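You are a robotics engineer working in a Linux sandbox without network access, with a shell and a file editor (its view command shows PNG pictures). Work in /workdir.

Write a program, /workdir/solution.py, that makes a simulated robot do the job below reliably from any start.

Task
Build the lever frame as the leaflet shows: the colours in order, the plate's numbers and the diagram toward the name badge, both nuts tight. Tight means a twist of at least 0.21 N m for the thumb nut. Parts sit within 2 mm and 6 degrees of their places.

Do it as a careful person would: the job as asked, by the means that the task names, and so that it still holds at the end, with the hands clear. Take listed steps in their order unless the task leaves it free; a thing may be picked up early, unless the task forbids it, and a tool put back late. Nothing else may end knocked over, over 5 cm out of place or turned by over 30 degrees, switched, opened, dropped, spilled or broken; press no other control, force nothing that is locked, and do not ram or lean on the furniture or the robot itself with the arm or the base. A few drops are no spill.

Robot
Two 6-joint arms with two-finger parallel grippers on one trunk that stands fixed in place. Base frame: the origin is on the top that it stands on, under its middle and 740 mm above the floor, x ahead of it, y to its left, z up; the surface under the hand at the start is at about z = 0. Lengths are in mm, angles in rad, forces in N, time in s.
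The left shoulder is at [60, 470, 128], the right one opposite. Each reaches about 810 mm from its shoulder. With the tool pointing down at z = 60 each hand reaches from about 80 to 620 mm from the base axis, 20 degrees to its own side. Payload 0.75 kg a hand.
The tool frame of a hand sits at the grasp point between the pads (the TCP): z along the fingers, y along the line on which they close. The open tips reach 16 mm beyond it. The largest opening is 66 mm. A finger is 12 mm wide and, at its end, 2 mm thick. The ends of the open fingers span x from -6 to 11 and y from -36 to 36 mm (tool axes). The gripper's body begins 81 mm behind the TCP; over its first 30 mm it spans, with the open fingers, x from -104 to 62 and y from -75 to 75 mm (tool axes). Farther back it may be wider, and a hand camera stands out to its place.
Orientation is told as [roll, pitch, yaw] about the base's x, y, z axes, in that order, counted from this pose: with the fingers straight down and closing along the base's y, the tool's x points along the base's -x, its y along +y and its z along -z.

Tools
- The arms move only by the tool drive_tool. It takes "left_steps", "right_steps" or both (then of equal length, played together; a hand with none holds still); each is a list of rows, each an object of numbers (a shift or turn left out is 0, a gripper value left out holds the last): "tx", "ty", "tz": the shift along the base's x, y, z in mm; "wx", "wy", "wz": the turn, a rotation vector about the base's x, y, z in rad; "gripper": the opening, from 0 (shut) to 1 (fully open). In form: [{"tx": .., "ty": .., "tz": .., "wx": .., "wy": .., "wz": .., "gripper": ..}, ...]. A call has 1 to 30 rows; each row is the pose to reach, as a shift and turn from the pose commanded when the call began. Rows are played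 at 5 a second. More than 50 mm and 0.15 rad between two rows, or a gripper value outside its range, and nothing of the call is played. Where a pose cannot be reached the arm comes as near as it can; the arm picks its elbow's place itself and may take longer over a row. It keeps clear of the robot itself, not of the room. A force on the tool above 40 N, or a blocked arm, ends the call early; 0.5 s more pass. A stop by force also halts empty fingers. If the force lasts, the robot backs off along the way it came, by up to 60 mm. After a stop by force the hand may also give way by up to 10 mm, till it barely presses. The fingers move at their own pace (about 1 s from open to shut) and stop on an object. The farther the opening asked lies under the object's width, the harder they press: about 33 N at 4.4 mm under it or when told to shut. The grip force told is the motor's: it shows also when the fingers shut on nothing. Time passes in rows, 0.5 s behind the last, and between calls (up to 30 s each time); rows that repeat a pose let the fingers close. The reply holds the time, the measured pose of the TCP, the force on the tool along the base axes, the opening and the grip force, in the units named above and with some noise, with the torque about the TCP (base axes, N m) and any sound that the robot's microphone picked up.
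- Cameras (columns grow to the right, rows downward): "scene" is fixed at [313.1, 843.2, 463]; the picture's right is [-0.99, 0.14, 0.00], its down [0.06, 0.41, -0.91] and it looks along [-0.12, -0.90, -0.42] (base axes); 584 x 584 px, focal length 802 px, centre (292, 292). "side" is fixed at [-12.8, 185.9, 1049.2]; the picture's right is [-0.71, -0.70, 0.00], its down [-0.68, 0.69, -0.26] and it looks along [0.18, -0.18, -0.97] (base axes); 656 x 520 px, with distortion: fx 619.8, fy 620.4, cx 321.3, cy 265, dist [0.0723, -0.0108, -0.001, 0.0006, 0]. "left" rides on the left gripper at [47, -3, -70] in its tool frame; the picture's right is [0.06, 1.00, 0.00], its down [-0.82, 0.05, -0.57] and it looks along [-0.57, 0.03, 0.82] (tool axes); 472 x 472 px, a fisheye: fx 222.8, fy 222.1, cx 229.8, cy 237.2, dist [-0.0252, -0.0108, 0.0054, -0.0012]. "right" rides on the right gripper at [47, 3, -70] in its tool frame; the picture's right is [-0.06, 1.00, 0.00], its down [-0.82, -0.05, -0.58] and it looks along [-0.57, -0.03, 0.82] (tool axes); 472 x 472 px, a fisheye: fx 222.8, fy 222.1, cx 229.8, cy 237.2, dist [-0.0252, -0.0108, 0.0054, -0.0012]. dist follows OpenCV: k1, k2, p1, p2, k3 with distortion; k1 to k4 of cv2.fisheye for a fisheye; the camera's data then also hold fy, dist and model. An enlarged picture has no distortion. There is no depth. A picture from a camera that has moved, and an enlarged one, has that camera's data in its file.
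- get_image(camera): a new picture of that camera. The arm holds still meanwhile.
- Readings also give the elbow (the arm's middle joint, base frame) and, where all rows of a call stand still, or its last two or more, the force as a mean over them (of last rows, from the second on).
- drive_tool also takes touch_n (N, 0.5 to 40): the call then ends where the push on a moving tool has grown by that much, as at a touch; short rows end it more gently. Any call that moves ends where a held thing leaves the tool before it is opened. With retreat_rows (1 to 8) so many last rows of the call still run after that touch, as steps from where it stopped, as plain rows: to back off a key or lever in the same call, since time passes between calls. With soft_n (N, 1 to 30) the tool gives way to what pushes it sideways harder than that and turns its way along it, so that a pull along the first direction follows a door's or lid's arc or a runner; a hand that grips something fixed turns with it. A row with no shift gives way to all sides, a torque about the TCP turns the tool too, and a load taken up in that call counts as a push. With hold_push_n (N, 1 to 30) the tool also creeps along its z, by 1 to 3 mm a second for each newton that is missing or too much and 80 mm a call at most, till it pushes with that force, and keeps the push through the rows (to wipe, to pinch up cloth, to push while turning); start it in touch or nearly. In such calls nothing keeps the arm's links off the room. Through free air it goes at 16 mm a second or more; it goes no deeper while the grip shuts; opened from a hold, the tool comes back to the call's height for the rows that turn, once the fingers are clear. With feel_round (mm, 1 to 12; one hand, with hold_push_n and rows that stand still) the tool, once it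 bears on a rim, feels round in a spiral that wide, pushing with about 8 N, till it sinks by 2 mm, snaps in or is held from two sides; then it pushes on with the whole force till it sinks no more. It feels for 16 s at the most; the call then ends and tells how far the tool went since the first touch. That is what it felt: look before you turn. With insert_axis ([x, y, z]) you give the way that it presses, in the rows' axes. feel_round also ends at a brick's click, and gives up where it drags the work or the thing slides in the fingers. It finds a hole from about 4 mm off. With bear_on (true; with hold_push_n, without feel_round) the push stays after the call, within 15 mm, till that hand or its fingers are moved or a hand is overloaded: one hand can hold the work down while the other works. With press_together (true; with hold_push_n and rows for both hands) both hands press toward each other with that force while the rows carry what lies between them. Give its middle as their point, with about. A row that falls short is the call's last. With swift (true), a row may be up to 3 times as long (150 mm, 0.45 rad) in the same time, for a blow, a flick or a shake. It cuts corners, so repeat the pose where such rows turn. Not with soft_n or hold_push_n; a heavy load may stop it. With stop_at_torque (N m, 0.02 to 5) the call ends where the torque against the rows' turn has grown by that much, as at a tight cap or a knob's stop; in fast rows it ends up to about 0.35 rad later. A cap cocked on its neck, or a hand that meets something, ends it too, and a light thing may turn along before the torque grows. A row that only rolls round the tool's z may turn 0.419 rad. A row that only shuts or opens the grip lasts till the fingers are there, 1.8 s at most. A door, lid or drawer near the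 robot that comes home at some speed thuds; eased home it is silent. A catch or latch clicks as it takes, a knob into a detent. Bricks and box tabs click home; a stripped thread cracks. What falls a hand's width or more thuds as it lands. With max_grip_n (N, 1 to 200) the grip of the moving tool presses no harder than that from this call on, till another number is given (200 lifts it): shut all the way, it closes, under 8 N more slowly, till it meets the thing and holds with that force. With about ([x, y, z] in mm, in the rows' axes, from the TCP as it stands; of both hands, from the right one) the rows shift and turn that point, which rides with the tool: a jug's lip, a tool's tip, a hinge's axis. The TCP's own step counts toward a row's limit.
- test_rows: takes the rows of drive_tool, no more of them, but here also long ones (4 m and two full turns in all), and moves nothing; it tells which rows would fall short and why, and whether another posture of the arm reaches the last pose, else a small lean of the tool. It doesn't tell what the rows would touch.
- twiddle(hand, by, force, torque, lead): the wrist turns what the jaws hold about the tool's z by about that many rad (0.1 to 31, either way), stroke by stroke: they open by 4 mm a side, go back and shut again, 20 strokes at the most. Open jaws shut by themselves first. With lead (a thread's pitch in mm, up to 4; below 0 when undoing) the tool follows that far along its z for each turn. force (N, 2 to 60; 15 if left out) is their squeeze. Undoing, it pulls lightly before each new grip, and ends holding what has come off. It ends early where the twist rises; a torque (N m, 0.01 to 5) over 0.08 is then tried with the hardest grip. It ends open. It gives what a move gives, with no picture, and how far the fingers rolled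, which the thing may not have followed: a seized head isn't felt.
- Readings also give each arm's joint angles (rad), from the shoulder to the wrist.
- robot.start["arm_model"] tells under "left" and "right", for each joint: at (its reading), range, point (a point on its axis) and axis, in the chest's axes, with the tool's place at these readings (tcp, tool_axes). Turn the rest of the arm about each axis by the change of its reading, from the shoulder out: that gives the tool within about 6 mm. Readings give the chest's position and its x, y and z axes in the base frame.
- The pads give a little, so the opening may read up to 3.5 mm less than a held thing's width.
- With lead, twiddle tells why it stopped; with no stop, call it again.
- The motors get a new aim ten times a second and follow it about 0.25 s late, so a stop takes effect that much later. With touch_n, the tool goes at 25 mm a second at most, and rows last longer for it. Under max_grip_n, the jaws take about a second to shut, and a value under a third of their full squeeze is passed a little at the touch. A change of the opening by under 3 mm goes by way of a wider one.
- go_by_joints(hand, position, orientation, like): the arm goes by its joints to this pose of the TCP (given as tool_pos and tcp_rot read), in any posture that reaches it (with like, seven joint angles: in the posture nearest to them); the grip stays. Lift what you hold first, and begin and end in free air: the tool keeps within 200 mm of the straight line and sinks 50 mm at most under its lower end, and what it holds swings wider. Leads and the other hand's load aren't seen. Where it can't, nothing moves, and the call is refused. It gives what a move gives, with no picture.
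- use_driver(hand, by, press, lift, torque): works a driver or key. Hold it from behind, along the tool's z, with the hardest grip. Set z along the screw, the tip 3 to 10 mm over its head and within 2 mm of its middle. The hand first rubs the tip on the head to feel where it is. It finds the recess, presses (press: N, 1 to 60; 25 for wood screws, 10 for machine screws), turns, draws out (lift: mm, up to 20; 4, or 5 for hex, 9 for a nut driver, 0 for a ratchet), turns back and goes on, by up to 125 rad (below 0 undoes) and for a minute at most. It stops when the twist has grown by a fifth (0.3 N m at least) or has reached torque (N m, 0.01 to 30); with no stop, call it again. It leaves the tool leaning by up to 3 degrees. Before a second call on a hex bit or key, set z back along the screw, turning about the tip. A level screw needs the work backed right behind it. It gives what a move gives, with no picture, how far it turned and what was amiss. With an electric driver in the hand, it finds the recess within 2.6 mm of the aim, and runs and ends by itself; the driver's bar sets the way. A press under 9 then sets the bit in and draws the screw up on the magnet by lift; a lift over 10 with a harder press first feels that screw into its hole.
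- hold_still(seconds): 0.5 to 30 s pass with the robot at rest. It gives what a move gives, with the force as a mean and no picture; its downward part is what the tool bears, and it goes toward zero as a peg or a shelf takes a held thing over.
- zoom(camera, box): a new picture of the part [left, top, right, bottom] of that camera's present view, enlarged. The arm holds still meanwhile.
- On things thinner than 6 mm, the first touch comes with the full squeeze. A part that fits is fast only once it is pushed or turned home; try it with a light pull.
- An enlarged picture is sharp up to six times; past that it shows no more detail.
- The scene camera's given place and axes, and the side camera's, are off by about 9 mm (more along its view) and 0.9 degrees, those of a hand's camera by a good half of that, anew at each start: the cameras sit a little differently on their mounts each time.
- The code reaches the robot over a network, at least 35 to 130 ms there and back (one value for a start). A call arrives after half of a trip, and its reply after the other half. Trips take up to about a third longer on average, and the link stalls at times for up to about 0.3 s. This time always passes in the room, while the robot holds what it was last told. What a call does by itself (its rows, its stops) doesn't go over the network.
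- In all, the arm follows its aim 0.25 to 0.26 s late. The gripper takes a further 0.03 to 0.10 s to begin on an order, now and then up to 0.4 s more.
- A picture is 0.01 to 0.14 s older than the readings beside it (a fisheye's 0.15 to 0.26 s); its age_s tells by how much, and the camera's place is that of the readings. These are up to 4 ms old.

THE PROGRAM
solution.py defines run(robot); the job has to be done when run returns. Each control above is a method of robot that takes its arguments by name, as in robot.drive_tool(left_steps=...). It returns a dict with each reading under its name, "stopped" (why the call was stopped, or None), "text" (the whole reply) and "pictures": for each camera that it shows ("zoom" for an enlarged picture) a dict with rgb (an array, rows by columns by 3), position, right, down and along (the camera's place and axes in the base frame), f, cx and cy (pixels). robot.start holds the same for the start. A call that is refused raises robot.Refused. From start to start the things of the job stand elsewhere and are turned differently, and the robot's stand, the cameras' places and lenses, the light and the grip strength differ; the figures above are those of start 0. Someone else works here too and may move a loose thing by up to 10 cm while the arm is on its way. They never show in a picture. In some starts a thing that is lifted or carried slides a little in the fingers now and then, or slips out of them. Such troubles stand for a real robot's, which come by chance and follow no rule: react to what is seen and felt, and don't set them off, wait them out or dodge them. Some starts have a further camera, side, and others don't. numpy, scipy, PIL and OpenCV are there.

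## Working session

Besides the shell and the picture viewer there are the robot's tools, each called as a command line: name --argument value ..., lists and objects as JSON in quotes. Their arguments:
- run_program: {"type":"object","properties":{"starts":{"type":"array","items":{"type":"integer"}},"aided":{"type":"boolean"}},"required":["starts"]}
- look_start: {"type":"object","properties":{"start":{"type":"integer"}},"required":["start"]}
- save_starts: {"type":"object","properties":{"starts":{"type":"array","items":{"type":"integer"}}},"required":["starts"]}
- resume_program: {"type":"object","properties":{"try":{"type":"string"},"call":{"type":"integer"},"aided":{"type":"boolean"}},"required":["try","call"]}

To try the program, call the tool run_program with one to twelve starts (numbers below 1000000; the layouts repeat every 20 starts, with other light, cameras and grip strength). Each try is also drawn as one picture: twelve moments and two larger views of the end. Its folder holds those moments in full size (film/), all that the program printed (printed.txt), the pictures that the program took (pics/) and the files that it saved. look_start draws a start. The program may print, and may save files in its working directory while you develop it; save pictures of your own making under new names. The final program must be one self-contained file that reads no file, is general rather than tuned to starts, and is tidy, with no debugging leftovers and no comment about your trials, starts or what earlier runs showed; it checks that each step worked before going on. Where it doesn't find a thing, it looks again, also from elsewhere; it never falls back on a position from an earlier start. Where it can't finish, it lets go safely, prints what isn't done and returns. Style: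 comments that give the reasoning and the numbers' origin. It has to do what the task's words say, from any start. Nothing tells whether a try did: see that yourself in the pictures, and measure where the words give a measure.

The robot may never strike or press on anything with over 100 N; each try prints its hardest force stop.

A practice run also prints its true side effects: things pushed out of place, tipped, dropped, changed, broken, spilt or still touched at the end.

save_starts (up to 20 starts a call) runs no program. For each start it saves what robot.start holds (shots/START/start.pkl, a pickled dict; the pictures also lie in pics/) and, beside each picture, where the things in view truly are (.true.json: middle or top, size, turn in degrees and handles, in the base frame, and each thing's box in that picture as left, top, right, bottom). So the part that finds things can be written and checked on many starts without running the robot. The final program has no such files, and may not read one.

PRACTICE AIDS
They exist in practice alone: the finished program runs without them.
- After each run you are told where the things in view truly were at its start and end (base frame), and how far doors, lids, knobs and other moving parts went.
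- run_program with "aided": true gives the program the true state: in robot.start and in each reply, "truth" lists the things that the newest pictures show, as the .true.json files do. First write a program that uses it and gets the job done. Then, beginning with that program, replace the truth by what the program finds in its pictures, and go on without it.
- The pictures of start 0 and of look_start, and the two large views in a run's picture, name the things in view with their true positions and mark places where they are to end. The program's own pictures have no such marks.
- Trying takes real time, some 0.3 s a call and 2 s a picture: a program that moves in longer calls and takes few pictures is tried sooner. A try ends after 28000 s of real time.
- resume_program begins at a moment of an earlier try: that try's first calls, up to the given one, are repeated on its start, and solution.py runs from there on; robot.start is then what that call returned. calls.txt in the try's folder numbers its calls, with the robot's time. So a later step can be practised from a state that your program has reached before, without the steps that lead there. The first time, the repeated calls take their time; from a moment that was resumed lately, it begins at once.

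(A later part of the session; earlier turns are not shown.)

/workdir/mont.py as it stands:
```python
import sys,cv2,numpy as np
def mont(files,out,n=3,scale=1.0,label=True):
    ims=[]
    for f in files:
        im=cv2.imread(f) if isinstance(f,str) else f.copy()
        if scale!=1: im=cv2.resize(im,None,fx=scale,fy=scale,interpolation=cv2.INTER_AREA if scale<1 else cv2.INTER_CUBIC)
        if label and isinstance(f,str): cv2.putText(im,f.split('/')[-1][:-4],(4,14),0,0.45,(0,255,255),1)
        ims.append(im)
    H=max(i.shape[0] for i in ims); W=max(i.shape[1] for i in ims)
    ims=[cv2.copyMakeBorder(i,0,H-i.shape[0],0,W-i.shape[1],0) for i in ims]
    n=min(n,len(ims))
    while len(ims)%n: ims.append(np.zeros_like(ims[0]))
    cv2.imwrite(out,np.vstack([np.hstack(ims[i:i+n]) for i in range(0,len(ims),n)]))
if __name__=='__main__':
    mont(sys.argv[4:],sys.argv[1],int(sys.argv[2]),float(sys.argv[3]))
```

```bash
cd /workdir && cat src/p3_arm.py src/p4_bench.py
```

```text
# ----------------------------------------------------------------------------------------------
# An arm: its readings are some degrees off and its joints stick, and this layer hides both
# ----------------------------------------------------------------------------------------------

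JOINTS = [0, 1, 3, 4, 5, 6]     # the readings list seven joints, but the third never moves
WIDEST = 66.0                   # the gripper's largest opening
TIPS = 16.0                     # how far the fingertips reach beyond the TCP
STRAIGHT = 0.2                  # the elbow's angle at the longest reach
FOLDED = 2.45                   # with the elbow bent further, the hand may meet its own upper arm
POINTING_DOWN = np.diag([-1.0, 1.0, -1.0, 1.0])
# In tool axes: the description's figures, with the decimals that the cameras' data give.
CAMERA_PLACES = {"left": (47.25, -2.85, -70), "right": (47.25, 2.85, -70)}
# A joint stays this far (rad) behind its aim, whichever way it goes: measured by going to and fro.
# The shoulder's lag, and its droop under the arm's weight, grow with the reach; these are for 400 mm.
FRICTION_LAG = np.array([2.5, 11.5, 5.5, 1.5, 2.0, 1.0]) / 1000
DROOP = np.array([0, -35, 0, 0, 0, 0]) / 1000
# Roughly the mm that the fingertips go for one rad of each joint.
LEVERAGE = np.array([500, 500, 350, 190, 190, 50])


class Trouble(Exception):
    """A step did not work; the message says what was seen or felt."""


class Lost(Trouble):
    """A thing was not found, though the hands looked all over the table."""


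def hand_at(x, y, z, yaw=0.0):
    """Fingers down; at yaw 0 they close along y and the camera is on the robot's side."""
    return standing(x, y, z, yaw) @ POINTING_DOWN


def roll_of(tool):
    """How far the hand is turned about the vertical, whatever its lean."""
    m = tool @ POINTING_DOWN
    return np.arctan2(m[1, 0] - m[0, 1], m[0, 0] + m[1, 1])


def line(a, b, pace, turn=0.11):
    """Hand poses from a (left out) to b, pace mm and turn rad apart at the most.

    The wrist's roll has an end, so the hand never turns through the yaw of 180 degrees."""
    rolls = roll_of(a), roll_of(b)
    a, b = (moved(m, (0, 0, 0, 0, 0, -roll)) for m, roll in zip((a, b), rolls))
    step, roll = difference(b, a), rolls[1] - rolls[0]
    angle = np.hypot(roll, np.linalg.norm(step[3:]))
    count = int(np.ceil(max(np.linalg.norm(step[:3]) / pace, angle / turn, 1)))
    return [moved(moved(a, step * t), (0, 0, 0, 0, 0, rolls[0] + roll * t))
            for t in np.arange(1, count + 1) / count]


def camera_of(picture):
    return from_axes(picture["right"], picture["down"], picture["along"], picture["position"])


class Arm:
    """All poses that go in and out are true ones, as far as offsets and mount are known."""

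    def __init__(self, robot, side):
        self.robot, self.side = robot, side
        model, chest = robot.start["arm_model"][side], np.array(robot.start["chest position"])
        self.home = np.array(model["at"])[JOINTS]
        self.points = np.array(model["point"])[JOINTS] + chest
        self.axes = unit(np.array(model["axis"])[JOINTS])
        self.limits = np.array(model["range"])[JOINTS]
        self.home_tool = from_axes(*model["tool_axes"], model["tcp"] + chest)
        self.offsets = np.zeros(6)      # true joint angles less read ones
        self.joints = self.home         # as read
        self.bias = np.zeros(3)
        reply = robot.hold_still(seconds=0.5)
        self.note(reply)
        self.lens = robot.get_image(camera=side)["pictures"][side]
        self.mount = self.told_mount = inverse(self.read) @ camera_of(self.lens)    # in tool axes
        # The hand's position is read with a steady error of a mm or so, but the camera's is not.
        self.bias = self.read[:3, :3] @ (CAMERA_PLACES[side] - self.told_mount[:3, 3])
        self.told_mount[:3, 3] = CAMERA_PLACES[side]
        self.note(reply)
        # The pose last commanded: the hand starts out told to point straight down, and sags from it.
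        self.aim = hand_at(*self.read[:3, 3])
        if np.linalg.norm(difference(self.aim, self.read)) > 0.05:
            self.aim = self.read
        self.heading = np.zeros(6)      # the way each joint went last
        self.sag, self.drag = np.zeros(6), np.zeros(6)      # what is learned beyond droop and lag
        self.sag = self.solve(self.aim, self.joints) - self.joints - self.lead(self.joints)
        self.usual_sag = self.sag
        self.goal = self.joints         # where the last move was to end

    def forward(self, joints):
        """The tool's pose at these joint angles, and how it changes with each of them."""
        m, axes, points = np.eye(4), [], []
        for axis, point, angle in zip(self.axes, self.points, joints - self.home):
            axes.append(m[:3, :3] @ axis)
            points.append(apply(m, point))
            m = m @ pose(point, axis * angle) @ pose(-point)
        m = m @ self.home_tool
        return m, np.vstack([np.cross(axes, m[:3, 3] - points).T, np.transpose(axes)])

    def solve(self, target, joints):
        for _ in range(40):
            m, rates = self.forward(joints)
            step = np.linalg.lstsq(rates, difference(target, m), rcond=None)[0]
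            size = np.abs(step).max()
            joints = joints + step * min(1, 0.3 / max(size, 1e-9))
            if size < 1e-4:
                return joints
        raise Trouble(f"the {self.side} arm cannot reach {np.round(target[:3, 3])}")

    def posture(self, target, margin):
        """The joint angles for this pose in the usual posture, if they keep margin from their ends.

        A straight elbow or wrist cannot move the hand every way, so that counts as an end."""
        joints = self.home
        try:
            for step in line(self.home_tool, target, 400, 0.8):
                joints = self.solve(step, joints)
        except Trouble:
            return None
        joints = joints - self.offsets
        spare = np.r_[joints - self.limits[:, 0], self.limits[:, 1] - joints,
                      (joints[2] - STRAIGHT) / 3.5, (joints[4] - 0.15) / 3]
        return joints if spare.min() > margin and abs(joints[3]) < 1.7 - margin else None

    def reaches(self, target):
        """Whether the hand gets there, with room for small corrections. Near a roll of half a turn,
        one of those would send it round the other way."""
        joints = self.posture(target, 0.1)
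        if joints is None or abs(roll_of(target)) > 2.8:
            return False
        if joints[2] < FOLDED:
            return True
        aim = self.forward(joints + self.lead(joints))[0]
        rows = [self.row(raised(aim, z)) for z in (100, -10)]          # 10 mm lower, to be sure
        return "short" not in self.robot.test_rows(**{self.side + "_steps": rows})["text"]

    def row(self, aim):
        return dict(zip(("tx", "ty", "tz", "wx", "wy", "wz"), difference(aim, self.aim).tolist()))

    def follow(self, read, joints):
        """The pose is told more finely than the joint angles, so it corrects them where it can."""
        self.read, self.joints = read, joints
        with contextlib.suppress(Trouble):
            self.joints = self.solve(read, joints)

    def note(self, reply):
        roll, pitch, yaw = reply[self.side + "_tcp_rot"]
        read = (standing(*(reply[self.side + "_tool_pos"] - self.bias), yaw)
                @ pose(turn=(0, pitch, 0)) @ pose(turn=(roll, 0, 0)) @ POINTING_DOWN)
        self.follow(read, np.array(reply[self.side + "_joint angles"])[JOINTS])
        self.gap = reply[self.side + "_finger_gap"]
        self.torque = reply[self.side + "_ft_torque"][2]       # about the vertical

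    @property
    def pose(self):
        return self.forward(self.joints + self.offsets)[0]

    def lead(self, joints):
        """How far each joint's aim must lie from these angles for it to come to rest on them."""
        reach = np.linalg.norm((apply(self.forward(joints)[0], (0, 0, -110)) - self.points[1])[:2]) / 400
        lag = FRICTION_LAG * [1, reach, 1, 1, 1, 1] + self.drag
        return self.sag + DROOP * reach + lag * self.heading

    def play(self, aims, grip=None, squeeze=200):
        """Sets the fingers' opening, then sends the aims; a step too long for one row takes several."""
        path = [self.aim]
        for aim in aims:
            path += line(path[-1], aim, 48, 0.14)
        path = path[grip is None:]              # a first row that stands still waits for the fingers
        while path:
            some, path, options = path[:30], path[30:], {}
            rows = [self.row(aim) for aim in some]
            if grip is not None:
                rows[0]["gripper"], options["max_grip_n"] = min(grip / WIDEST, 1.0), squeeze
            reply = self.robot.drive_tool(**{self.side + "_steps": rows}, **options)
            gap = self.gap if grip is None else 0
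            self.note(reply)
            self.aim, grip = some[-1], None
            behind = difference(self.aim, self.read)
            if reply["stopped"] or np.linalg.norm(behind[:3]) > 45 or np.linalg.norm(behind[3:]) > 0.25:
                self.lose_aim()
                raise Trouble(f"the {self.side} arm: {reply['stopped'] or 'it fell short'}")
            if self.gap < gap - 3:
                raise Trouble(f"the {self.side} hand's load has turned or slipped")

    def lose_aim(self):
        """After the robot has moved by itself its aim is not known; it lies near the reading."""
        self.aim, self.goal = self.read, self.joints
        self.heading = np.zeros(6)
        self.sag = self.usual_sag = self.sag - self.lead(self.joints)

    def move(self, *targets, pace=35, grip=None, touching=False, rest=1):
        """Straight lines through the targets, at pace mm a row.

        Each joint's aim leads by its friction lag. What lag is left at the end is learned, unless
        the hand is touching something: then it is the push (about 1 N a mm)."""
        joints, aims = (self.goal if touching else self.joints), []
        here = self.forward(joints + self.offsets)[0]
        for target in targets:
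            steps = line(here, target, pace)
            for step in steps:
                before = joints
                joints = self.solve(step, joints + self.offsets) - self.offsets
                going = np.abs(joints - before) * LEVERAGE * len(steps) > 0.25
                self.heading = np.where(going, np.sign(joints - before), self.heading)
                aims.append(self.forward(joints + self.lead(joints))[0])
            if pace > 15 and target is not targets[-1]:
                aims.append(aims[-1])           # at speed the arm would cut the corner
            here = target
        self.goal = joints
        self.play(aims + aims[-1:] * rest, grip)
        if touching:
            return
        missed = self.goal - self.joints        # part of it is chance, so only part is made up for
        if pace > 10:
            self.sag, self.drag = self.sag + 0.5 * missed, 0.5 * self.drag
        else:
            self.sag = self.sag + 0.4 * missed
            self.drag = np.clip(self.drag + 0.4 * missed * self.heading, -FRICTION_LAG, FRICTION_LAG)
        # No joint sags by 1 degree more than usual: that much is an error in the aim as noted here.
        excess = self.sag - np.clip(self.sag, self.usual_sag - 0.017, self.usual_sag + 0.017)
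        if excess.any():
            self.sag = self.sag - excess
            self.aim = self.forward(self.solve(self.aim, self.joints) - excess)[0]

    def settle(self, target, within=0.7, point=(0, 0, TIPS), height=1.5, turn=0.015, tries=8):
        """Corrects till this point of the tool is where target puts it: sideways, and in height."""
        for _ in range(tries):
            tool, rates = self.forward(self.joints + self.offsets)
            off = apply(target, point) - apply(tool, point)
            if np.abs(difference(target, tool)[3:]).max() > turn:
                self.move(target, pace=10)
            elif np.linalg.norm(off[:2]) > within or abs(off[2]) > height:
                # The wrist joints only move in jumps, so the big joints take up the rest; and the
                # shoulder, which jumps too, is left alone if the others keep the height well enough.
                rates = rates[:3, :3] + np.cross(rates[3:, :3].T, tool[:3, :3] @ point).T
                change = np.zeros(6)
                change[[0, 2]] = np.linalg.lstsq(rates[:2, [0, 2]], off[:2], rcond=None)[0]
                if abs(off[2] - rates[2] @ change[:3]) > 0.8 * height:
                    change[:3] = np.linalg.solve(rates, off)
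                self.move(self.forward(self.joints + self.offsets + change)[0], pace=10)
            else:
                return

    def twist(self, target, grip=None, squeeze=200):
        """Turns the hand on the spot, with no lead for friction: gripping again and again shakes
        the joints loose, and they would creep by all of the lead."""
        self.heading, aims = np.zeros(6), []
        for step in line(self.forward(self.goal + self.offsets)[0], target, 5, 0.135):
            self.goal = self.solve(step, self.goal + self.offsets) - self.offsets
            aims.append(self.forward(self.goal + self.lead(self.goal))[0])
        self.play(aims, grip, squeeze)

    def grip(self, opening):
        """Opens or shuts the fingers where they are."""
        self.play([self.aim], opening)

    def look(self, points=None):
        """A view from the hand's camera: the whole picture, or enlarged to hold these points."""
        if points is None:
            picture = self.robot.get_image(camera=self.side)["pictures"][self.side]
        else:
            pixels = lens_pixels(self.lens, apply(inverse(self.pose @ self.mount), points))
            size = self.lens["rgb"].shape[0]
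            low = np.clip(pixels.min(0) - 4, 0, size - 40)
            high = np.clip(pixels.max(0) + 4, low + 40, size)
            box = [int(edge) for edge in (*low, *high)]
            picture = self.robot.zoom(camera=self.side, box=box)["pictures"]["zoom"]
        # The arm may creep after a move; the camera's data say where it has got to.
        self.follow(camera_of(picture) @ inverse(self.told_mount), self.joints)
        tool = self.pose
        return View(picture, tool @ self.mount, fingers_shape(self.gap).solids_at(tool))


def corners(place, x, y, z):
    return apply(place, [(a, b, c) for a in x for b in y for c in z])


def calibrate(arms, fingers, sightings):
    """Finds each arm's joint offsets and camera mount, and the base's pose, from what they saw.

    fingers: for each arm, its fingers' fit in camera axes. sightings: (arm, its joints, the base's
    fit in camera axes). Returns the base's pose and each sighting's misfit, in sigmas."""
    # What to expect of the offsets (rad) and of the mount (mm, rad), from the robot's description.
    spread = np.tile([0.03, 0.01, 0.01, 0.05, 0.05, 0.05, 5, 5, 7, 0.007, 0.007, 0.007], len(arms))
    arm, joints, seen = sightings[0]
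    first = arm.forward(joints + arm.offsets)[0] @ arm.mount @ seen.pose

    def take(x):
        for arm, own in zip(arms, (x[3:] * spread).reshape(-1, 12)):
            arm.offsets, arm.mount = own[:6], moved(arm.told_mount, own[6:])
        return standing(first[0, 3] + x[0], first[1, 3] + x[1], 0, yaw_of(first) + x[2] / 100)

    def misfit(seen, expected):
        # Beyond the picture's own error, the arm bends and the model errs by 0.3 mm and 0.1 degree.
        doubt = np.linalg.inv(seen.information + 1e-3 * np.eye(6)) + np.diag([0.3] * 3 + [0.0017] * 3) ** 2
        error = difference(inverse(seen.pose) @ expected, np.eye(4))
        return np.linalg.solve(np.linalg.cholesky(doubt), error)

    def misfits(x):
        base = take(x)
        of_base = [misfit(seen, inverse(arm.forward(joints + arm.offsets)[0] @ arm.mount) @ base)
                   for arm, joints, seen in sightings]
        of_fingers = [misfit(seen, inverse(arm.mount)) for arm, seen in zip(arms, fingers)]
        return np.concatenate(of_base + of_fingers + [x[3:]])

    best = least_squares(misfits, np.zeros(3 + len(spread)), x_scale="jac", ftol=1e-4)
    return take(best.x), np.linalg.norm(best.fun[:6 * len(sightings)].reshape(-1, 6), axis=1)

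# ----------------------------------------------------------------------------------------------
# The bench: where the things are, and the ways between them
# ----------------------------------------------------------------------------------------------

QUARTER = np.pi / 2


class Part:
    def __init__(self, name, shape, place):
        self.name, self.shape = name, shape
        self.carrier, self.local = None, place  # the hand or base it goes with, and its pose there
        self.fell = False                       # if so, it may lie any way round
        self.width = 0.0                        # the fingers' gap when they took it

    @property
    def pose(self):
        return self.carrier.pose @ self.local if self.carrier else self.local

    @pose.setter
    def pose(self, place):
        self.local = inverse(self.carrier.pose) @ place if self.carrier else place

    def goes_with(self, carrier):
        place, self.carrier = self.pose, carrier
        self.pose = place


def heights(shape, place):
    return apply(place, shape.hull)[:, 2]


def headroom(tool):
    """How far the hand's body is over the table. Beyond the bare strip in front of the robot, only
    the fingers may go down among the boards' pegs and rims, which are 14 mm high."""
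    hull = hand_shape(WIDEST).hull
    body = apply(tool, hull[hull[:, 2] < -40])
    return (body[:, 2] - 14 * (body[:, 0] > 160)).min()


class Bench:
    def __init__(self, robot):
        self.robot = robot
        self.arms = self.left, self.right = Arm(robot, "left"), Arm(robot, "right")
        self.known = []                         # the parts that have been seen, and not missed since

    def other(self, arm):
        return self.right if arm is self.left else self.left

    def load(self, arm):
        return next((part for part in self.known if part.carrier is arm), None)

    def blockers(self, but=None):
        solids = [part.shape.solids_at(part.pose) for part in self.known if part is not but]
        return np.concatenate([NOTHING] + solids)

    def room(self, arm, tool, gap, but=()):
        """How far the hand at this pose, and what it holds, stay from everything but these things."""
        shape, load = hand_shape(round(gap)), self.load(arm)
        bodies = [(shape, tool)] + ([(load.shape, tool @ load.local)] if load else [])
        others = [(part.shape, part.pose) for part in self.known if part not in (load, *but)]
        others += [(LEAFLET, np.eye(4)), (TRUNK, np.eye(4))]
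        others += [(hand_shape(WIDEST), hand.read) for hand in self.arms if hand not in (arm, *but)]
        gaps = [clearance(*body, *other) for body in bodies for other in others]
        return min(gaps + [headroom(tool)] + [heights(*body).min() for body in bodies[1:]])

    def in_the_clear(self, arm, tool, gap):
        """This pose, raised if need be till the hand and its load are out from among the levers."""
        above = (raised(tool, height) for height in range(0, 150, 10))
        return next((place for place in above if self.room(arm, place, gap) > 7), tool)

    def way(self, arm, target, gap, margin):
        """The corners of the shortest way there that keeps margin off all things, if there is one."""
        start = arm.pose
        ends = [(end[:3, 3], self.room(arm, end, gap)) for end in (start, target)]

        @functools.cache
        def passes(i, j):
            poses, k = line(spots[i], spots[j], 5, 0.04), 0
            while k < len(poses):
                # Near its ends the way cannot be freer than they are.
                need = min(margin, *(room - 3 + 0.1 * np.linalg.norm(poses[k][:3, 3] - end)
                                     for end, room in ends))
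                spare = self.room(arm, poses[k], gap) - need
                if spare < 0:
                    return False
                k += 1 + int(spare / 10)
            return all(arm.posture(place, 0.04) is not None for place in poses[5:-1:6])

        # Ways lead over things, or along the free strip between the work and the robot.
        aside = 130 if arm is self.left else -130
        spots = [start, target]
        upright = [hand_at(*end[:3, 3], roll_of(end)) for end in spots if end[2, 2] > -0.94]
        for end in spots + upright:
            rises = [0] + [z - end[2, 3] for z in range(80, 290, 34) if z > end[2, 3] + 10]
            shifts = itertools.product((0, max(-80, 150 - end[0, 3])), (0, aside), rises)
            spots += [pose(shift) @ end for shift in shifts if any(shift)]
        places = np.array([spot[:3, 3] for spot in spots])
        costs = np.linalg.norm(places[:, None] - places, axis=2) + 60      # corners take time too
        reaches = functools.cache(lambda i: i < 2 or arm.reaches(spots[i]))
        while True:
            before = dijkstra(costs, indices=0, return_predecessors=True)[1]
            if before[1] < 0:
                return None
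            way = [1]
            while way[0]:
                way.insert(0, before[way[0]])
            for i, j in zip(way, way[1:]):
                if not reaches(j):
                    costs[:, j] = np.inf
                    break
                if not passes(i, j):
                    costs[i, j] = np.inf
                    break
            else:
                return [spots[i] for i in way[1:]]

    def travel(self, arm, target, grip=None):
        """At full pace the hand strays up to 10 mm from its line; through a narrow gap it goes slowly."""
        for margin, pace in ((15, 35), (6, 12)):
            way = self.way(arm, target, max(arm.gap, grip or 0), margin)
            if way:
                return arm.move(*way, pace=pace, grip=grip, rest=2)
        raise Trouble(f"the {arm.side} hand finds no free way")

    def park(self, arm):
        """High over the board on its own side, the hand is out of the other one's way."""
        place = hand_at(290, 310 if arm is self.left else -310, 225)
        if np.linalg.norm(difference(place, arm.pose)[:3]) > 40:
            self.travel(arm, place)

    def back_off(self, arm):
        """Straight up is the way out of every socket and stud, and over whatever has fallen."""
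        here = arm.pose
        upright = hand_at(*here[:3, 3], np.clip(roll_of(here), -2, 2))
        for tool, rise in itertools.product((here, upright), np.arange(205 - here[2, 3], 10, -20)):
            if arm.reaches(raised(tool, rise)):
                return arm.move(raised(tool, rise), pace=10)
```

```bash
cd /workdir && cat src/p1_geom.py
```

```text
import contextlib
import functools
import itertools

import cv2
import numpy as np
from scipy.linalg import eigvalsh
from scipy.optimize import least_squares
from scipy.sparse.csgraph import dijkstra
from scipy.spatial.transform import Rotation

# ----------------------------------------------------------------------------------------------
# Poses (4 x 4 matrices, mm)
# ----------------------------------------------------------------------------------------------


def unit(v):
    return v / np.linalg.norm(v, axis=-1, keepdims=True)


def pose(shift=(0, 0, 0), turn=(0, 0, 0)):
    """A turn (rotation vector) followed by a shift."""
    m = np.eye(4)
    m[:3, :3] = cv2.Rodrigues(np.array(turn, float))[0]
    m[:3, 3] = shift
    return m


def standing(x, y, z, yaw=0.0):
    return pose((x, y, z), (0, 0, yaw))


def inverse(m):
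    out = np.eye(4)
    out[:3, :3] = m[:3, :3].T
    out[:3, 3] = -m[:3, :3].T @ m[:3, 3]
    return out


def apply(m, points):
    return np.asarray(points, float) @ m[:3, :3].T + m[:3, 3]


def turn_of(m):
    r = m[:3, :3]
    axis = np.array([r[2, 1] - r[1, 2], r[0, 2] - r[2, 0], r[1, 0] - r[0, 1]]) / 2
    sine, cosine = np.linalg.norm(axis), (np.trace(r) - 1) / 2
    if cosine < -0.99:
        return cv2.Rodrigues(np.ascontiguousarray(r))[0].ravel()
    return axis * np.arctan2(sine, cosine) / sine if sine > 1e-12 else axis


def difference(a, b):
    """The shift and the turn, in outer axes, that lead from pose b to pose a."""
    return np.r_[a[:3, 3] - b[:3, 3], turn_of(a @ inverse(b))]


def moved(m, step):
    """The inverse of difference: pose m shifted, and turned about its own origin."""
    out = pose(turn=step[3:]) @ m
    out[:3, 3] = m[:3, 3] + step[:3]
    return out


def raised(m, height):
    return pose((0, 0, height)) @ m


def yaw_of(m):
    return np.arctan2(m[1, 0], m[0, 0])


def tilt_of(m):
    return np.arccos(np.clip(m[2, 2], -1, 1))


def wrap(angle, period=2 * np.pi):
    return (angle + period / 2) % period - period / 2


def from_axes(x, y, z, origin):
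    u, _, v = np.linalg.svd(np.array([x, y, z], float).T)
    m = pose(origin)
    m[:3, :3] = u @ v
    return m


# ----------------------------------------------------------------------------------------------
# Shapes: the edges that a camera sees of a thing, and the solids that hide what lies behind it
# ----------------------------------------------------------------------------------------------

class Shape:
    def __init__(self, spacing):
        self.spacing = spacing                 # mm between two samples on an edge
        self.points = np.zeros((0, 3))
        self.tangents = np.zeros((0, 3))
        self.tubes = []                        # round bodies, whose outline depends on the view
        self.solids = np.zeros((0, 6, 4))      # six planes each; inside, n . p + d < 0
        self.hull = np.zeros((0, 3))           # points on the solids' edges, to measure clearance

    def middle(self):
        return self.hull.mean(0)

    def reach(self):
        """How far it reaches from each of the three axes through its middle."""
        out = np.abs(self.hull - self.middle).max(0)
        return np.sqrt(out @ out - out ** 2)

    def core(self):
        """Spots that show its colour. They lie inside it, so as to stay on it if its pose is off."""
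        return (self.hull + self.middle) / 2

    def add(self, points, tangents):
        self.points = np.vstack([self.points, points])
        self.tangents = np.vstack([self.tangents, tangents])

    def edge(self, a, b, sparse=1):
        a, b = np.array(a, float), np.array(b, float)
        length = np.linalg.norm(b - a)
        n = max(1, round(length / self.spacing / sparse))
        end = min(0.2, 1.0 / length)           # corners are blurred, so samples keep off them
        t = end + (1 - 2 * end) * (np.arange(n) + 0.5) / n
        self.add(a + t[:, None] * (b - a), np.tile((b - a) / length, (n, 1)))

    def rectangle(self, x, y, z, sparse=1):
        for i in (0, 1):
            self.edge((x[0], y[i], z), (x[1], y[i], z), sparse)
            self.edge((x[i], y[0], z), (x[i], y[1], z), sparse)

    def front(self, x, y, z):
        """An upright rectangle that faces along y."""
        self.posts(x, [y], z)
        for height in z:
            self.edge((x[0], y, height), (x[1], y, height))

    def posts(self, x, y, z):
        for a in x:
            for b in y:
                self.edge((a, b, z[0]), (a, b, z[1]))

    def solid(self, x, y, z, x_top=None, y_top=None):
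        """A box, or a tapering one if its far end spans x_top and y_top."""
        planes = [(0, 0, -1, z[0]), (0, 0, 1, -z[1])]
        for axis, low, high in ((0, x, x_top or x), (1, y, y_top or y)):
            for i, sign in ((0, -1), (1, 1)):
                slope = (high[i] - low[i]) / (z[1] - z[0])
                plane = np.array([0, 0, -slope, slope * z[0] - low[i]])
                plane[axis] = 1
                planes.append(sign * plane / np.hypot(1, slope))
        self.solids = np.concatenate([self.solids, [planes]])
        ends = ((x, y, z[0]), (x_top or x, y_top or y, z[1]))
        ends = np.array([[(u[i], v[j], w) for i, j in ((0, 0), (0, 1), (1, 1), (1, 0))] for u, v, w in ends])
        for a, b in zip(np.vstack([*ends, ends[0]]), np.vstack([*np.roll(ends, 1, 1), ends[1]])):
            self.hull = np.vstack([self.hull, np.linspace(a, b, 2 + int(np.linalg.norm(b - a) / 15))])
        self.hull = np.unique(self.hull.round(3), axis=0)

    def box(self, x, y, z, foot=True, sparse=1):
        self.rectangle(x, y, z[1], sparse)
        self.posts(x, y, z)
        if foot:
            self.rectangle(x, y, z[0], sparse)
        self.solid(x, y, z)

    def ring(self, x, y, z, radius):
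        n = max(12, round(2 * np.pi * radius / self.spacing))
        a = np.arange(n) * 2 * np.pi / n
        out = np.c_[np.cos(a), np.sin(a), 0 * a]
        self.add([x, y, z] + radius * out, np.c_[-out[:, 1], out[:, 0], 0 * a])

    def round_solid(self, x, y, z, radius):
        """Squares with their corners on the circle stand in for a cylinder."""
        for a in np.arange(4) * np.pi / 8:
            square = Shape(1)
            side = (-0.707 * radius, 0.707 * radius)
            square.solid(side, side, z)
            self.solids = np.concatenate([self.solids, square.solids_at(standing(x, y, 0, a))])
            self.hull = np.vstack([self.hull, apply(standing(x, y, 0, a), square.hull)])

    def tube(self, x, y, z, radius, radius_top=None):
        self.tubes.append((x, y, z, (radius, radius_top or radius)))

    def solids_at(self, place):
        return self.solids @ inverse(place)

    def samples(self, eye):
        """Points on the edges and the edges' directions, for an eye at this place."""
        points, tangents = [self.points], [self.tangents]
        for x, y, z, radii in self.tubes:
            # The outline lies where planes through the eye touch; seen end-on, a tube has none.
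            taper = (radii[1] - radii[0]) / (z[1] - z[0])
            cosine = (radii[0] + taper * (eye[2] - z[0])) / max(np.hypot(eye[0] - x, eye[1] - y), 1e-6)
            aside = np.arccos(cosine) if abs(cosine) < 0.77 else np.nan
            n = max(2, round((z[1] - z[0]) / self.spacing))
            for a in np.arctan2(eye[1] - y, eye[0] - x) + np.array([-aside, aside]):
                low, high = np.c_[x + np.cos(a) * np.array(radii), y + np.sin(a) * np.array(radii), z]
                points.append(low + (np.arange(n)[:, None] + 0.5) / n * (high - low))
                tangents.append(np.tile(unit(high - low), (n, 1)))
        return np.vstack(points), np.vstack(tangents)


def hidden(eye, points, solids):
    """Which points lie behind a solid. Solids shrink by 0.15 mm so as not to hide their own edges."""
    if not len(solids):
        return np.zeros(len(points), bool)
    start = (solids[..., :3] @ eye + solids[..., 3] + 0.15)[..., None]
    rate = solids[..., :3] @ (points - eye).T
    t = -start / np.where(np.abs(rate) < 1e-9, 1e-9, rate)
    enters = np.where(rate < 0, t, 0).max(1)
    leaves = np.where(rate >= 0, t, 1).min(1)
    return (enters < leaves).any(0)


def clearance(shape, place, other, other_place):
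    """The gap between two shapes; below zero they cut into each other."""
    between = inverse(other_place) @ place
    gaps = []
    for points, body in ((apply(between, shape.hull), other), (apply(inverse(between), other.hull), shape)):
        # Only the points nearest to the box round the body can matter.
        out = np.maximum(body.hull.min(0) - points, points - body.hull.max(0)).max(1)
        near = points[out < 30]
        if not len(near):
            gaps.append(out.min())
        else:
            beyond = body.solids[..., :3] @ near.T + body.solids[..., 3:]
            gaps.append((np.linalg.norm(beyond.clip(0), axis=1) + beyond.max(1).clip(max=0)).min())
    return min(gaps)


def span(half, middle=0.0):
    return (middle - half, middle + half)


# The kit, measured in enlarged pictures. Every part has its origin under its middle, x along the
# row of levers (from number 1 to number 6), y away from the name badge and z up.
SLAB_TOP, GRID_TOP, GROOVE_TOP, STUD_TOP = 18.0, 30.0, 32.0, 72.0
ROW_Y, GROOVE_Y, STUD_X = -18.0, 44.0, 122.0
SOCKET_X = [30.0 * (i - 2.5) for i in range(6)]
BLOCK_TOP, STEM_TOP, LEVER_TOP = 34.4, 92.5, 121.0
PILLAR_TOP, PLATE_TOP, NUT_TOP, DIAGRAM_TOP = 34.5, 5.0, 14.0, 108.0
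BOARD_TOP, PLATE_REST = 6.0, 18.0


def base_shape():
    s = Shape(5)
    # The slab's edges are rounded, which takes 0.5 mm off its outline.
    s.box(span(144.4), span(59.5), (0, SLAB_TOP - 0.4), foot=False, sparse=2)
    s.rectangle(span(144.9), span(60), 0.3, sparse=2)
    x, y, inner, z = span(94), span(28, ROW_Y), span(22.3, ROW_Y), (SLAB_TOP - 1, GRID_TOP)
    s.rectangle(x, y, GRID_TOP)
    s.rectangle(x, y, SLAB_TOP, sparse=2)
    s.solid(x, (y[0], inner[0]), z)
    s.solid(x, (inner[1], y[1]), z)
    bars = [x[0]]
    for middle in SOCKET_X:
        s.rectangle(span(9.33, middle), inner, GRID_TOP)
        bars += span(9.33, middle)
    for bar in zip(bars[::2], bars[1::2] + [x[1]]):
        s.solid(bar, y, z)
    x, y, z = span(87.9), span(12, GROOVE_Y), (SLAB_TOP - 1, GROOVE_TOP)
    inner_x, inner_y = span(80.4), span(6.4, GROOVE_Y)
    s.rectangle(x, y, GROOVE_TOP, sparse=1.5)
    s.rectangle(inner_x, inner_y, GROOVE_TOP)
    s.solid(x, (y[0], inner_y[0]), z)
    s.solid(x, (inner_y[1], y[1]), z)
    s.solid((x[0], inner_x[0]), y, z)
    s.solid((inner_x[1], x[1]), y, z)
    for x in (-STUD_X, STUD_X):
        s.tube(x, ROW_Y, (SLAB_TOP + 6, STUD_TOP - 2), 3.95)
        s.ring(x, ROW_Y, STUD_TOP - 0.1, 2.96)
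        s.round_solid(x, ROW_Y, (SLAB_TOP, STUD_TOP - 1.5), 3.95)
    return s


def lever_shape():
    """Block, stem and round handle; a brass tag on the front and the catch behind tell its way round."""
    s = Shape(2)
    s.box(span(8.9), span(21.85), (0.5, BLOCK_TOP))
    for x, low, high, z in ((2.98, (-8.3, 4.15), (-6.7, 2.3), (BLOCK_TOP, STEM_TOP)),
                            (2.04, (3.2, 5.1), (6.5, 8.4), (84, 111.6))):
        for side, i in itertools.product(span(x), (0, 1)):
            s.edge((side, low[i], z[0]), (side, high[i], z[1]), sparse=1.7)
        s.rectangle(span(x), high, z[1])
        s.solid(span(x), low, z, y_top=high)
    s.front(span(2.9), -7.8, (70.1, 84.6))
    s.tube(0, -2.07, (95, 116), 2.63, 3.5)
    s.ring(0, -2.07, LEVER_TOP - 0.2, 2.1)
    s.solid(span(2.3), span(2.3, -2.07), (STEM_TOP, LEVER_TOP - 0.2))
    s.core = np.array([(x, y, z) for x in (-5, 0, 5) for y in np.linspace(-17, 17, 6) for z in (17, 29)]
                      + [(0, -2, z) for z in range(40, 86, 5)])         # the handle is of bare steel
    return s


def pillar_shape():
    s = Shape(1.5)
    s.ring(0, 0, PILLAR_TOP - 0.3, 8.9)
    s.ring(0, 0, PILLAR_TOP - 0.3, 4.65)
    s.ring(0, 0, 0.3, 8.95)
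    s.tube(0, 0, (2, PILLAR_TOP - 2), 8.95)
    s.round_solid(0, 0, (0.3, PILLAR_TOP - 0.3), 8.9)
    return s


def plate_shape():
    s = Shape(4)
    s.box(span(135.85), span(24.8), (0, PLATE_TOP), sparse=2)
    for x in SOCKET_X:
        s.rectangle(span(5.15, x), span(11.95), PLATE_TOP)
    for x in (-STUD_X, STUD_X):
        s.ring(x, 0, PLATE_TOP, 4.75)
    s.rectangle(span(95), (-24, -14), PLATE_TOP + 0.5, sparse=2)        # the strip of numbers
    s.core = np.array([(x, y, 2.5) for x in (-105, -60, -30, 0, 30, 60, 105) for y in (-7, 2, 11, 19)])
    return s


def nut_shape():
    """Twelve flats, 29 mm across, two of them facing along y; under them is a narrow collar."""
    s = Shape(2)
    for a in (np.arange(12) + 0.5) * np.pi / 6:
        for z in (4.5, NUT_TOP - 0.3):
            s.edge(*[(15 * np.cos(b), 15 * np.sin(b), z) for b in (a, a + np.pi / 6)])
    for z, radius in ((NUT_TOP - 0.3, 4.35), (0.3, 4.35), (0.3, 7.9)):
        s.ring(0, 0, z, radius)
    for z, radius in (((4.5, NUT_TOP - 0.3), 14.6), ((0.3, 4.5), 7.9)):
        s.tube(0, 0, z, radius)
        s.round_solid(0, 0, z, radius)
    return s


def diagram_shape():
    """A thin panel on a thicker foot, with a light card on its face."""
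    s = Shape(5)
    s.box(span(79.2), span(2.45), (16, DIAGRAM_TOP), foot=False)
    s.box(span(79.9), span(5.9), (0, 16), sparse=2)
    s.front(span(75), -2.5, (18.6, 104))
    return s


def leaflet_shape():
    """In the robot's axes: it leans back behind the work, and is only ever in the way."""
    s = Shape(5)
    s.solid((390, 600), (-180, 280), (0, 266), x_top=(582, 600))
    return s


def trunk_shape():
    """The robot's column and its arms' feet. It keeps its hands off them, but not what they hold."""
    s = Shape(5)
    s.solid(span(50), span(50), (0, 400))
    for y in (-470, 470):
        s.solid(span(95, 60), span(95, y), (0, 72))
        s.solid(span(50, 60), span(50, y), (72, 180))
    return s


def fingers_shape(gap):
    """In tool axes. The tips are 10 mm wide, lie 3.7 mm toward the camera and meet first."""
    s = Shape(1.2)
    for sign in (-1, 1):
        def y(out):
            return sign * (gap / 2 + out)
        s.edge((8.8, y(0), 16), (-1.4, y(0), 16))
        s.edge((8.8, y(1.2), 16), (15.5, y(11.5), -14), sparse=1.3)
        s.edge((-1.4, y(0), 16), (-15.7, y(3.9), -24), sparse=1.8)
        # The solids are a little larger than the fingers, whose blurred rim misleads as well.
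        s.solid((-22, 21), sorted((y(4), y(22))), (-34, 17), (-2, 9.4), sorted((y(-0.6), y(1.8))))
        s.solid((-32, 27), sorted((y(4), y(34))), (-90, -30))
    s.solid((-42, 28), span(80), (-120, -80))
    return s


@functools.cache
def hand_shape(gap):
    """The whole hand, as the fixed cameras show it: fingers, rail, fisheye and a second camera."""
    s = fingers_shape(gap)
    s.solid((30, 66), span(14), (-92, -62))
    s.solid((-108, -30), span(27), (-140, -93))
    s.solid(span(35), span(35), (-200, -120))
    return s


BASE, LEVER, PILLAR = base_shape(), lever_shape(), pillar_shape()
PLATE, NUT, DIAGRAM = plate_shape(), nut_shape(), diagram_shape()
LEAFLET, TRUNK = leaflet_shape(), trunk_shape()
ROUND_SHAPES = (PILLAR, NUT)
NOTHING = np.zeros((0, 6, 4))
```

```bash
cd /workdir && cat lg.sh mv.py tr.py; sed -n 1,200p dev.py; ls runs | tail -14
```

```text
#!/bin/bash
# lg.sh RUN from to : log lines between these calls
f=runs/$1/say.txt; [ -f $f ] || f=runs/$1/printed.txt
awk -v a=$2 -v b=$3 '/^\[[0-9]+ /{n=substr($1,2)+0; if(n>=a&&n<=b) print}' $f | sed 's/(the readings are from after the stop)//; s/; the commanded pose is now the measured one//; s/array//' | cut -c1-${W:-200}
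"""mv.py RUN from to: where the hands were"""
from dev import *
r=Run(sys.argv[1]); a,b=int(sys.argv[2]),int(sys.argv[3]); last={}
for n,name,k,o in r.replies:
    if a<=n<=b and name=='drive_tool':
        for s in('left','right'):
            p=np.array(o[s+'_tool_pos'])
            if s in last and (np.linalg.norm(p-last[s])>float(os.environ.get('D',3)) or o['stopped'] and s in o['stopped']):
                print(n,s[0],p.round(),np.degrees(o[s+'_tcp_rot']).round(),'gap',o[s+'_finger_gap'],'F',np.round(o[s+'_ft_force']),(o['stopped'] or '')[:60])
            last[s]=p
"""tr.py RUN word [from to]: how a thing truly moved"""
from dev import *
r=Run(sys.argv[1]); last={}
a,b=(int(sys.argv[3]),int(sys.argv[4])) if len(sys.argv)>3 else (0,1e9); seen=[]
for n,tr in r.truth:
    if a<=n<=b:
        now=[t for t in tr if sys.argv[2] in t['name']]
        for t in now:
            k=(*t['centre'],t['tilt'])
            if not any(np.abs(np.subtract(k,o)).max()<2.5 for o in seen[-4:]): print(n,t['name'],t['centre'],t['yaw'],t['tilt']); seen.append(k)
import sys,pickle,json,time,glob,os
import numpy as np, cv2
for f in sorted(glob.glob('/workdir/src/p[0-9]*.py')): exec(open(f).read())
from mont import mont
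np.set_printoptions(precision=2,suppress=True,linewidth=170)
def xyzw(m): return np.r_[m[:3,3],np.degrees(turn_of(m))]
def overlay(view,items,scale=1,im=None):
    if im is None: im=cv2.resize(view.lens['rgb'][:,:,::-1],None,fx=scale,fy=scale,interpolation=cv2.INTER_CUBIC)
    for shape,place,bl in items:
        o=Outline(view,shape,place,bl)
        if not len(o.pixels): continue
        d=view.edge_offsets(o.pixels,o.normals,2)
        for u,n,e,w in zip(o.pixels,o.normals,d,o.weights):
            if w<0.05: continue
            p=(u+0.5)*scale-0.5; t=np.array([-n[1],n[0]])*1.2*scale**.5
            cv2.line(im,tuple(np.round((p-t)*16).astype(int)),tuple(np.round((p+t)*16).astype(int)),(0,255,0) if abs(e)<0.7 else (0,0,255),1,cv2.LINE_AA,4)
    return im
def truth(s):
    th={}
    for c in ['scene','side','left','right']:
        p=f'/workdir/shots/{s%20}/pics/000_{c}.true.json'
        if os.path.exists(p):
            for t in json.load(open(p))['things']: th[t['name']]=t
    return th
class Run:
    def __init__(s,name):
        s.dir=glob.glob(f'/workdir/runs/{name}')[0]; s.log=pickle.load(open(s.dir+'/log.pkl','rb')); s.__dict__.update(s.log); s.start=int(s.dir.split('start')[-1])
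        files=sorted(glob.glob(s.dir+'/pics/*.png'),key=lambda f:int(os.path.basename(f).split('_')[0]))
        calls=s.log.get('pics') or [int(l.split()[0]) for l in open(s.dir+'/calls.txt') if l.split()[-1] in('zoom','get_image')]
        s.file=dict(zip(calls[::-1],files[::-1]))
    def rgb(s,lens): return cv2.imread(s.file[lens['call']])[:,:,::-1].copy()
    def view(s,v): return View(dict(v[0],rgb=s.rgb(v[0])),v[1],v[2])
    def shape(s,f):
        if isinstance(f['shape'],str): return globals()[f['shape']]
        x=Shape(1); x.__dict__.update(f['shape']); return x
    def show(s,n,scale=1):
        "all fits made on the picture of call n"
        im=None
        for f in s.fits:
            for v in f['views']:
                if v[0]['call']==n: im=overlay(s.view(v),[(s.shape(f),f['pose'],f['blockers'])],scale,im)
        if im is None: im=cv2.resize(cv2.imread(s.file[n]),None,fx=scale,fy=scale)
        cv2.putText(im,str(n),(4,16),0,0.55,(0,255,255),2); return im
    def true(s,n=None):
        "newest truth of each thing up to call n"
        out={}
        for k,tr in s.truth:
            if n is not None and k>n: break
            for t in tr: out[t['name']]=t
        return out
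def mkarm(fr):
    a=object.__new__(Arm); a.__dict__.update(fr[3]); return a

def say(*a): print(*a)
def thaw(o, seen):
    if isinstance(o, tuple) and o and isinstance(o[0], str) and o[0][:1] == '@':
        if o[0] == '@spy': return None
        if o[0] == '@tuple': return tuple(thaw(o[1], seen))
        if o[0] == '@shape': return globals()[o[1]]
        if o[2] not in seen:
            seen[o[2]] = x = object.__new__(globals()[o[1]]); x.__dict__.update(thaw(o[3], seen))
        return seen[o[2]]
    if isinstance(o, dict): return {k: thaw(v, seen) for k, v in o.items()}
    if isinstance(o, list): return [thaw(v, seen) for v in o]
    return o
def loadjob(run,name='fail'): return thaw(pickle.load(open(glob.glob(f'/workdir/runs/{run}')[0]+f'/ck_{name}.pkl','rb'))[1],{})
032_start8
032_start9
033_start12
033_start13
033_start14
033_start15
033_start16
033_start17
033_start18
033_start19
033_start20
033_start21
033_start22
033_start23
```

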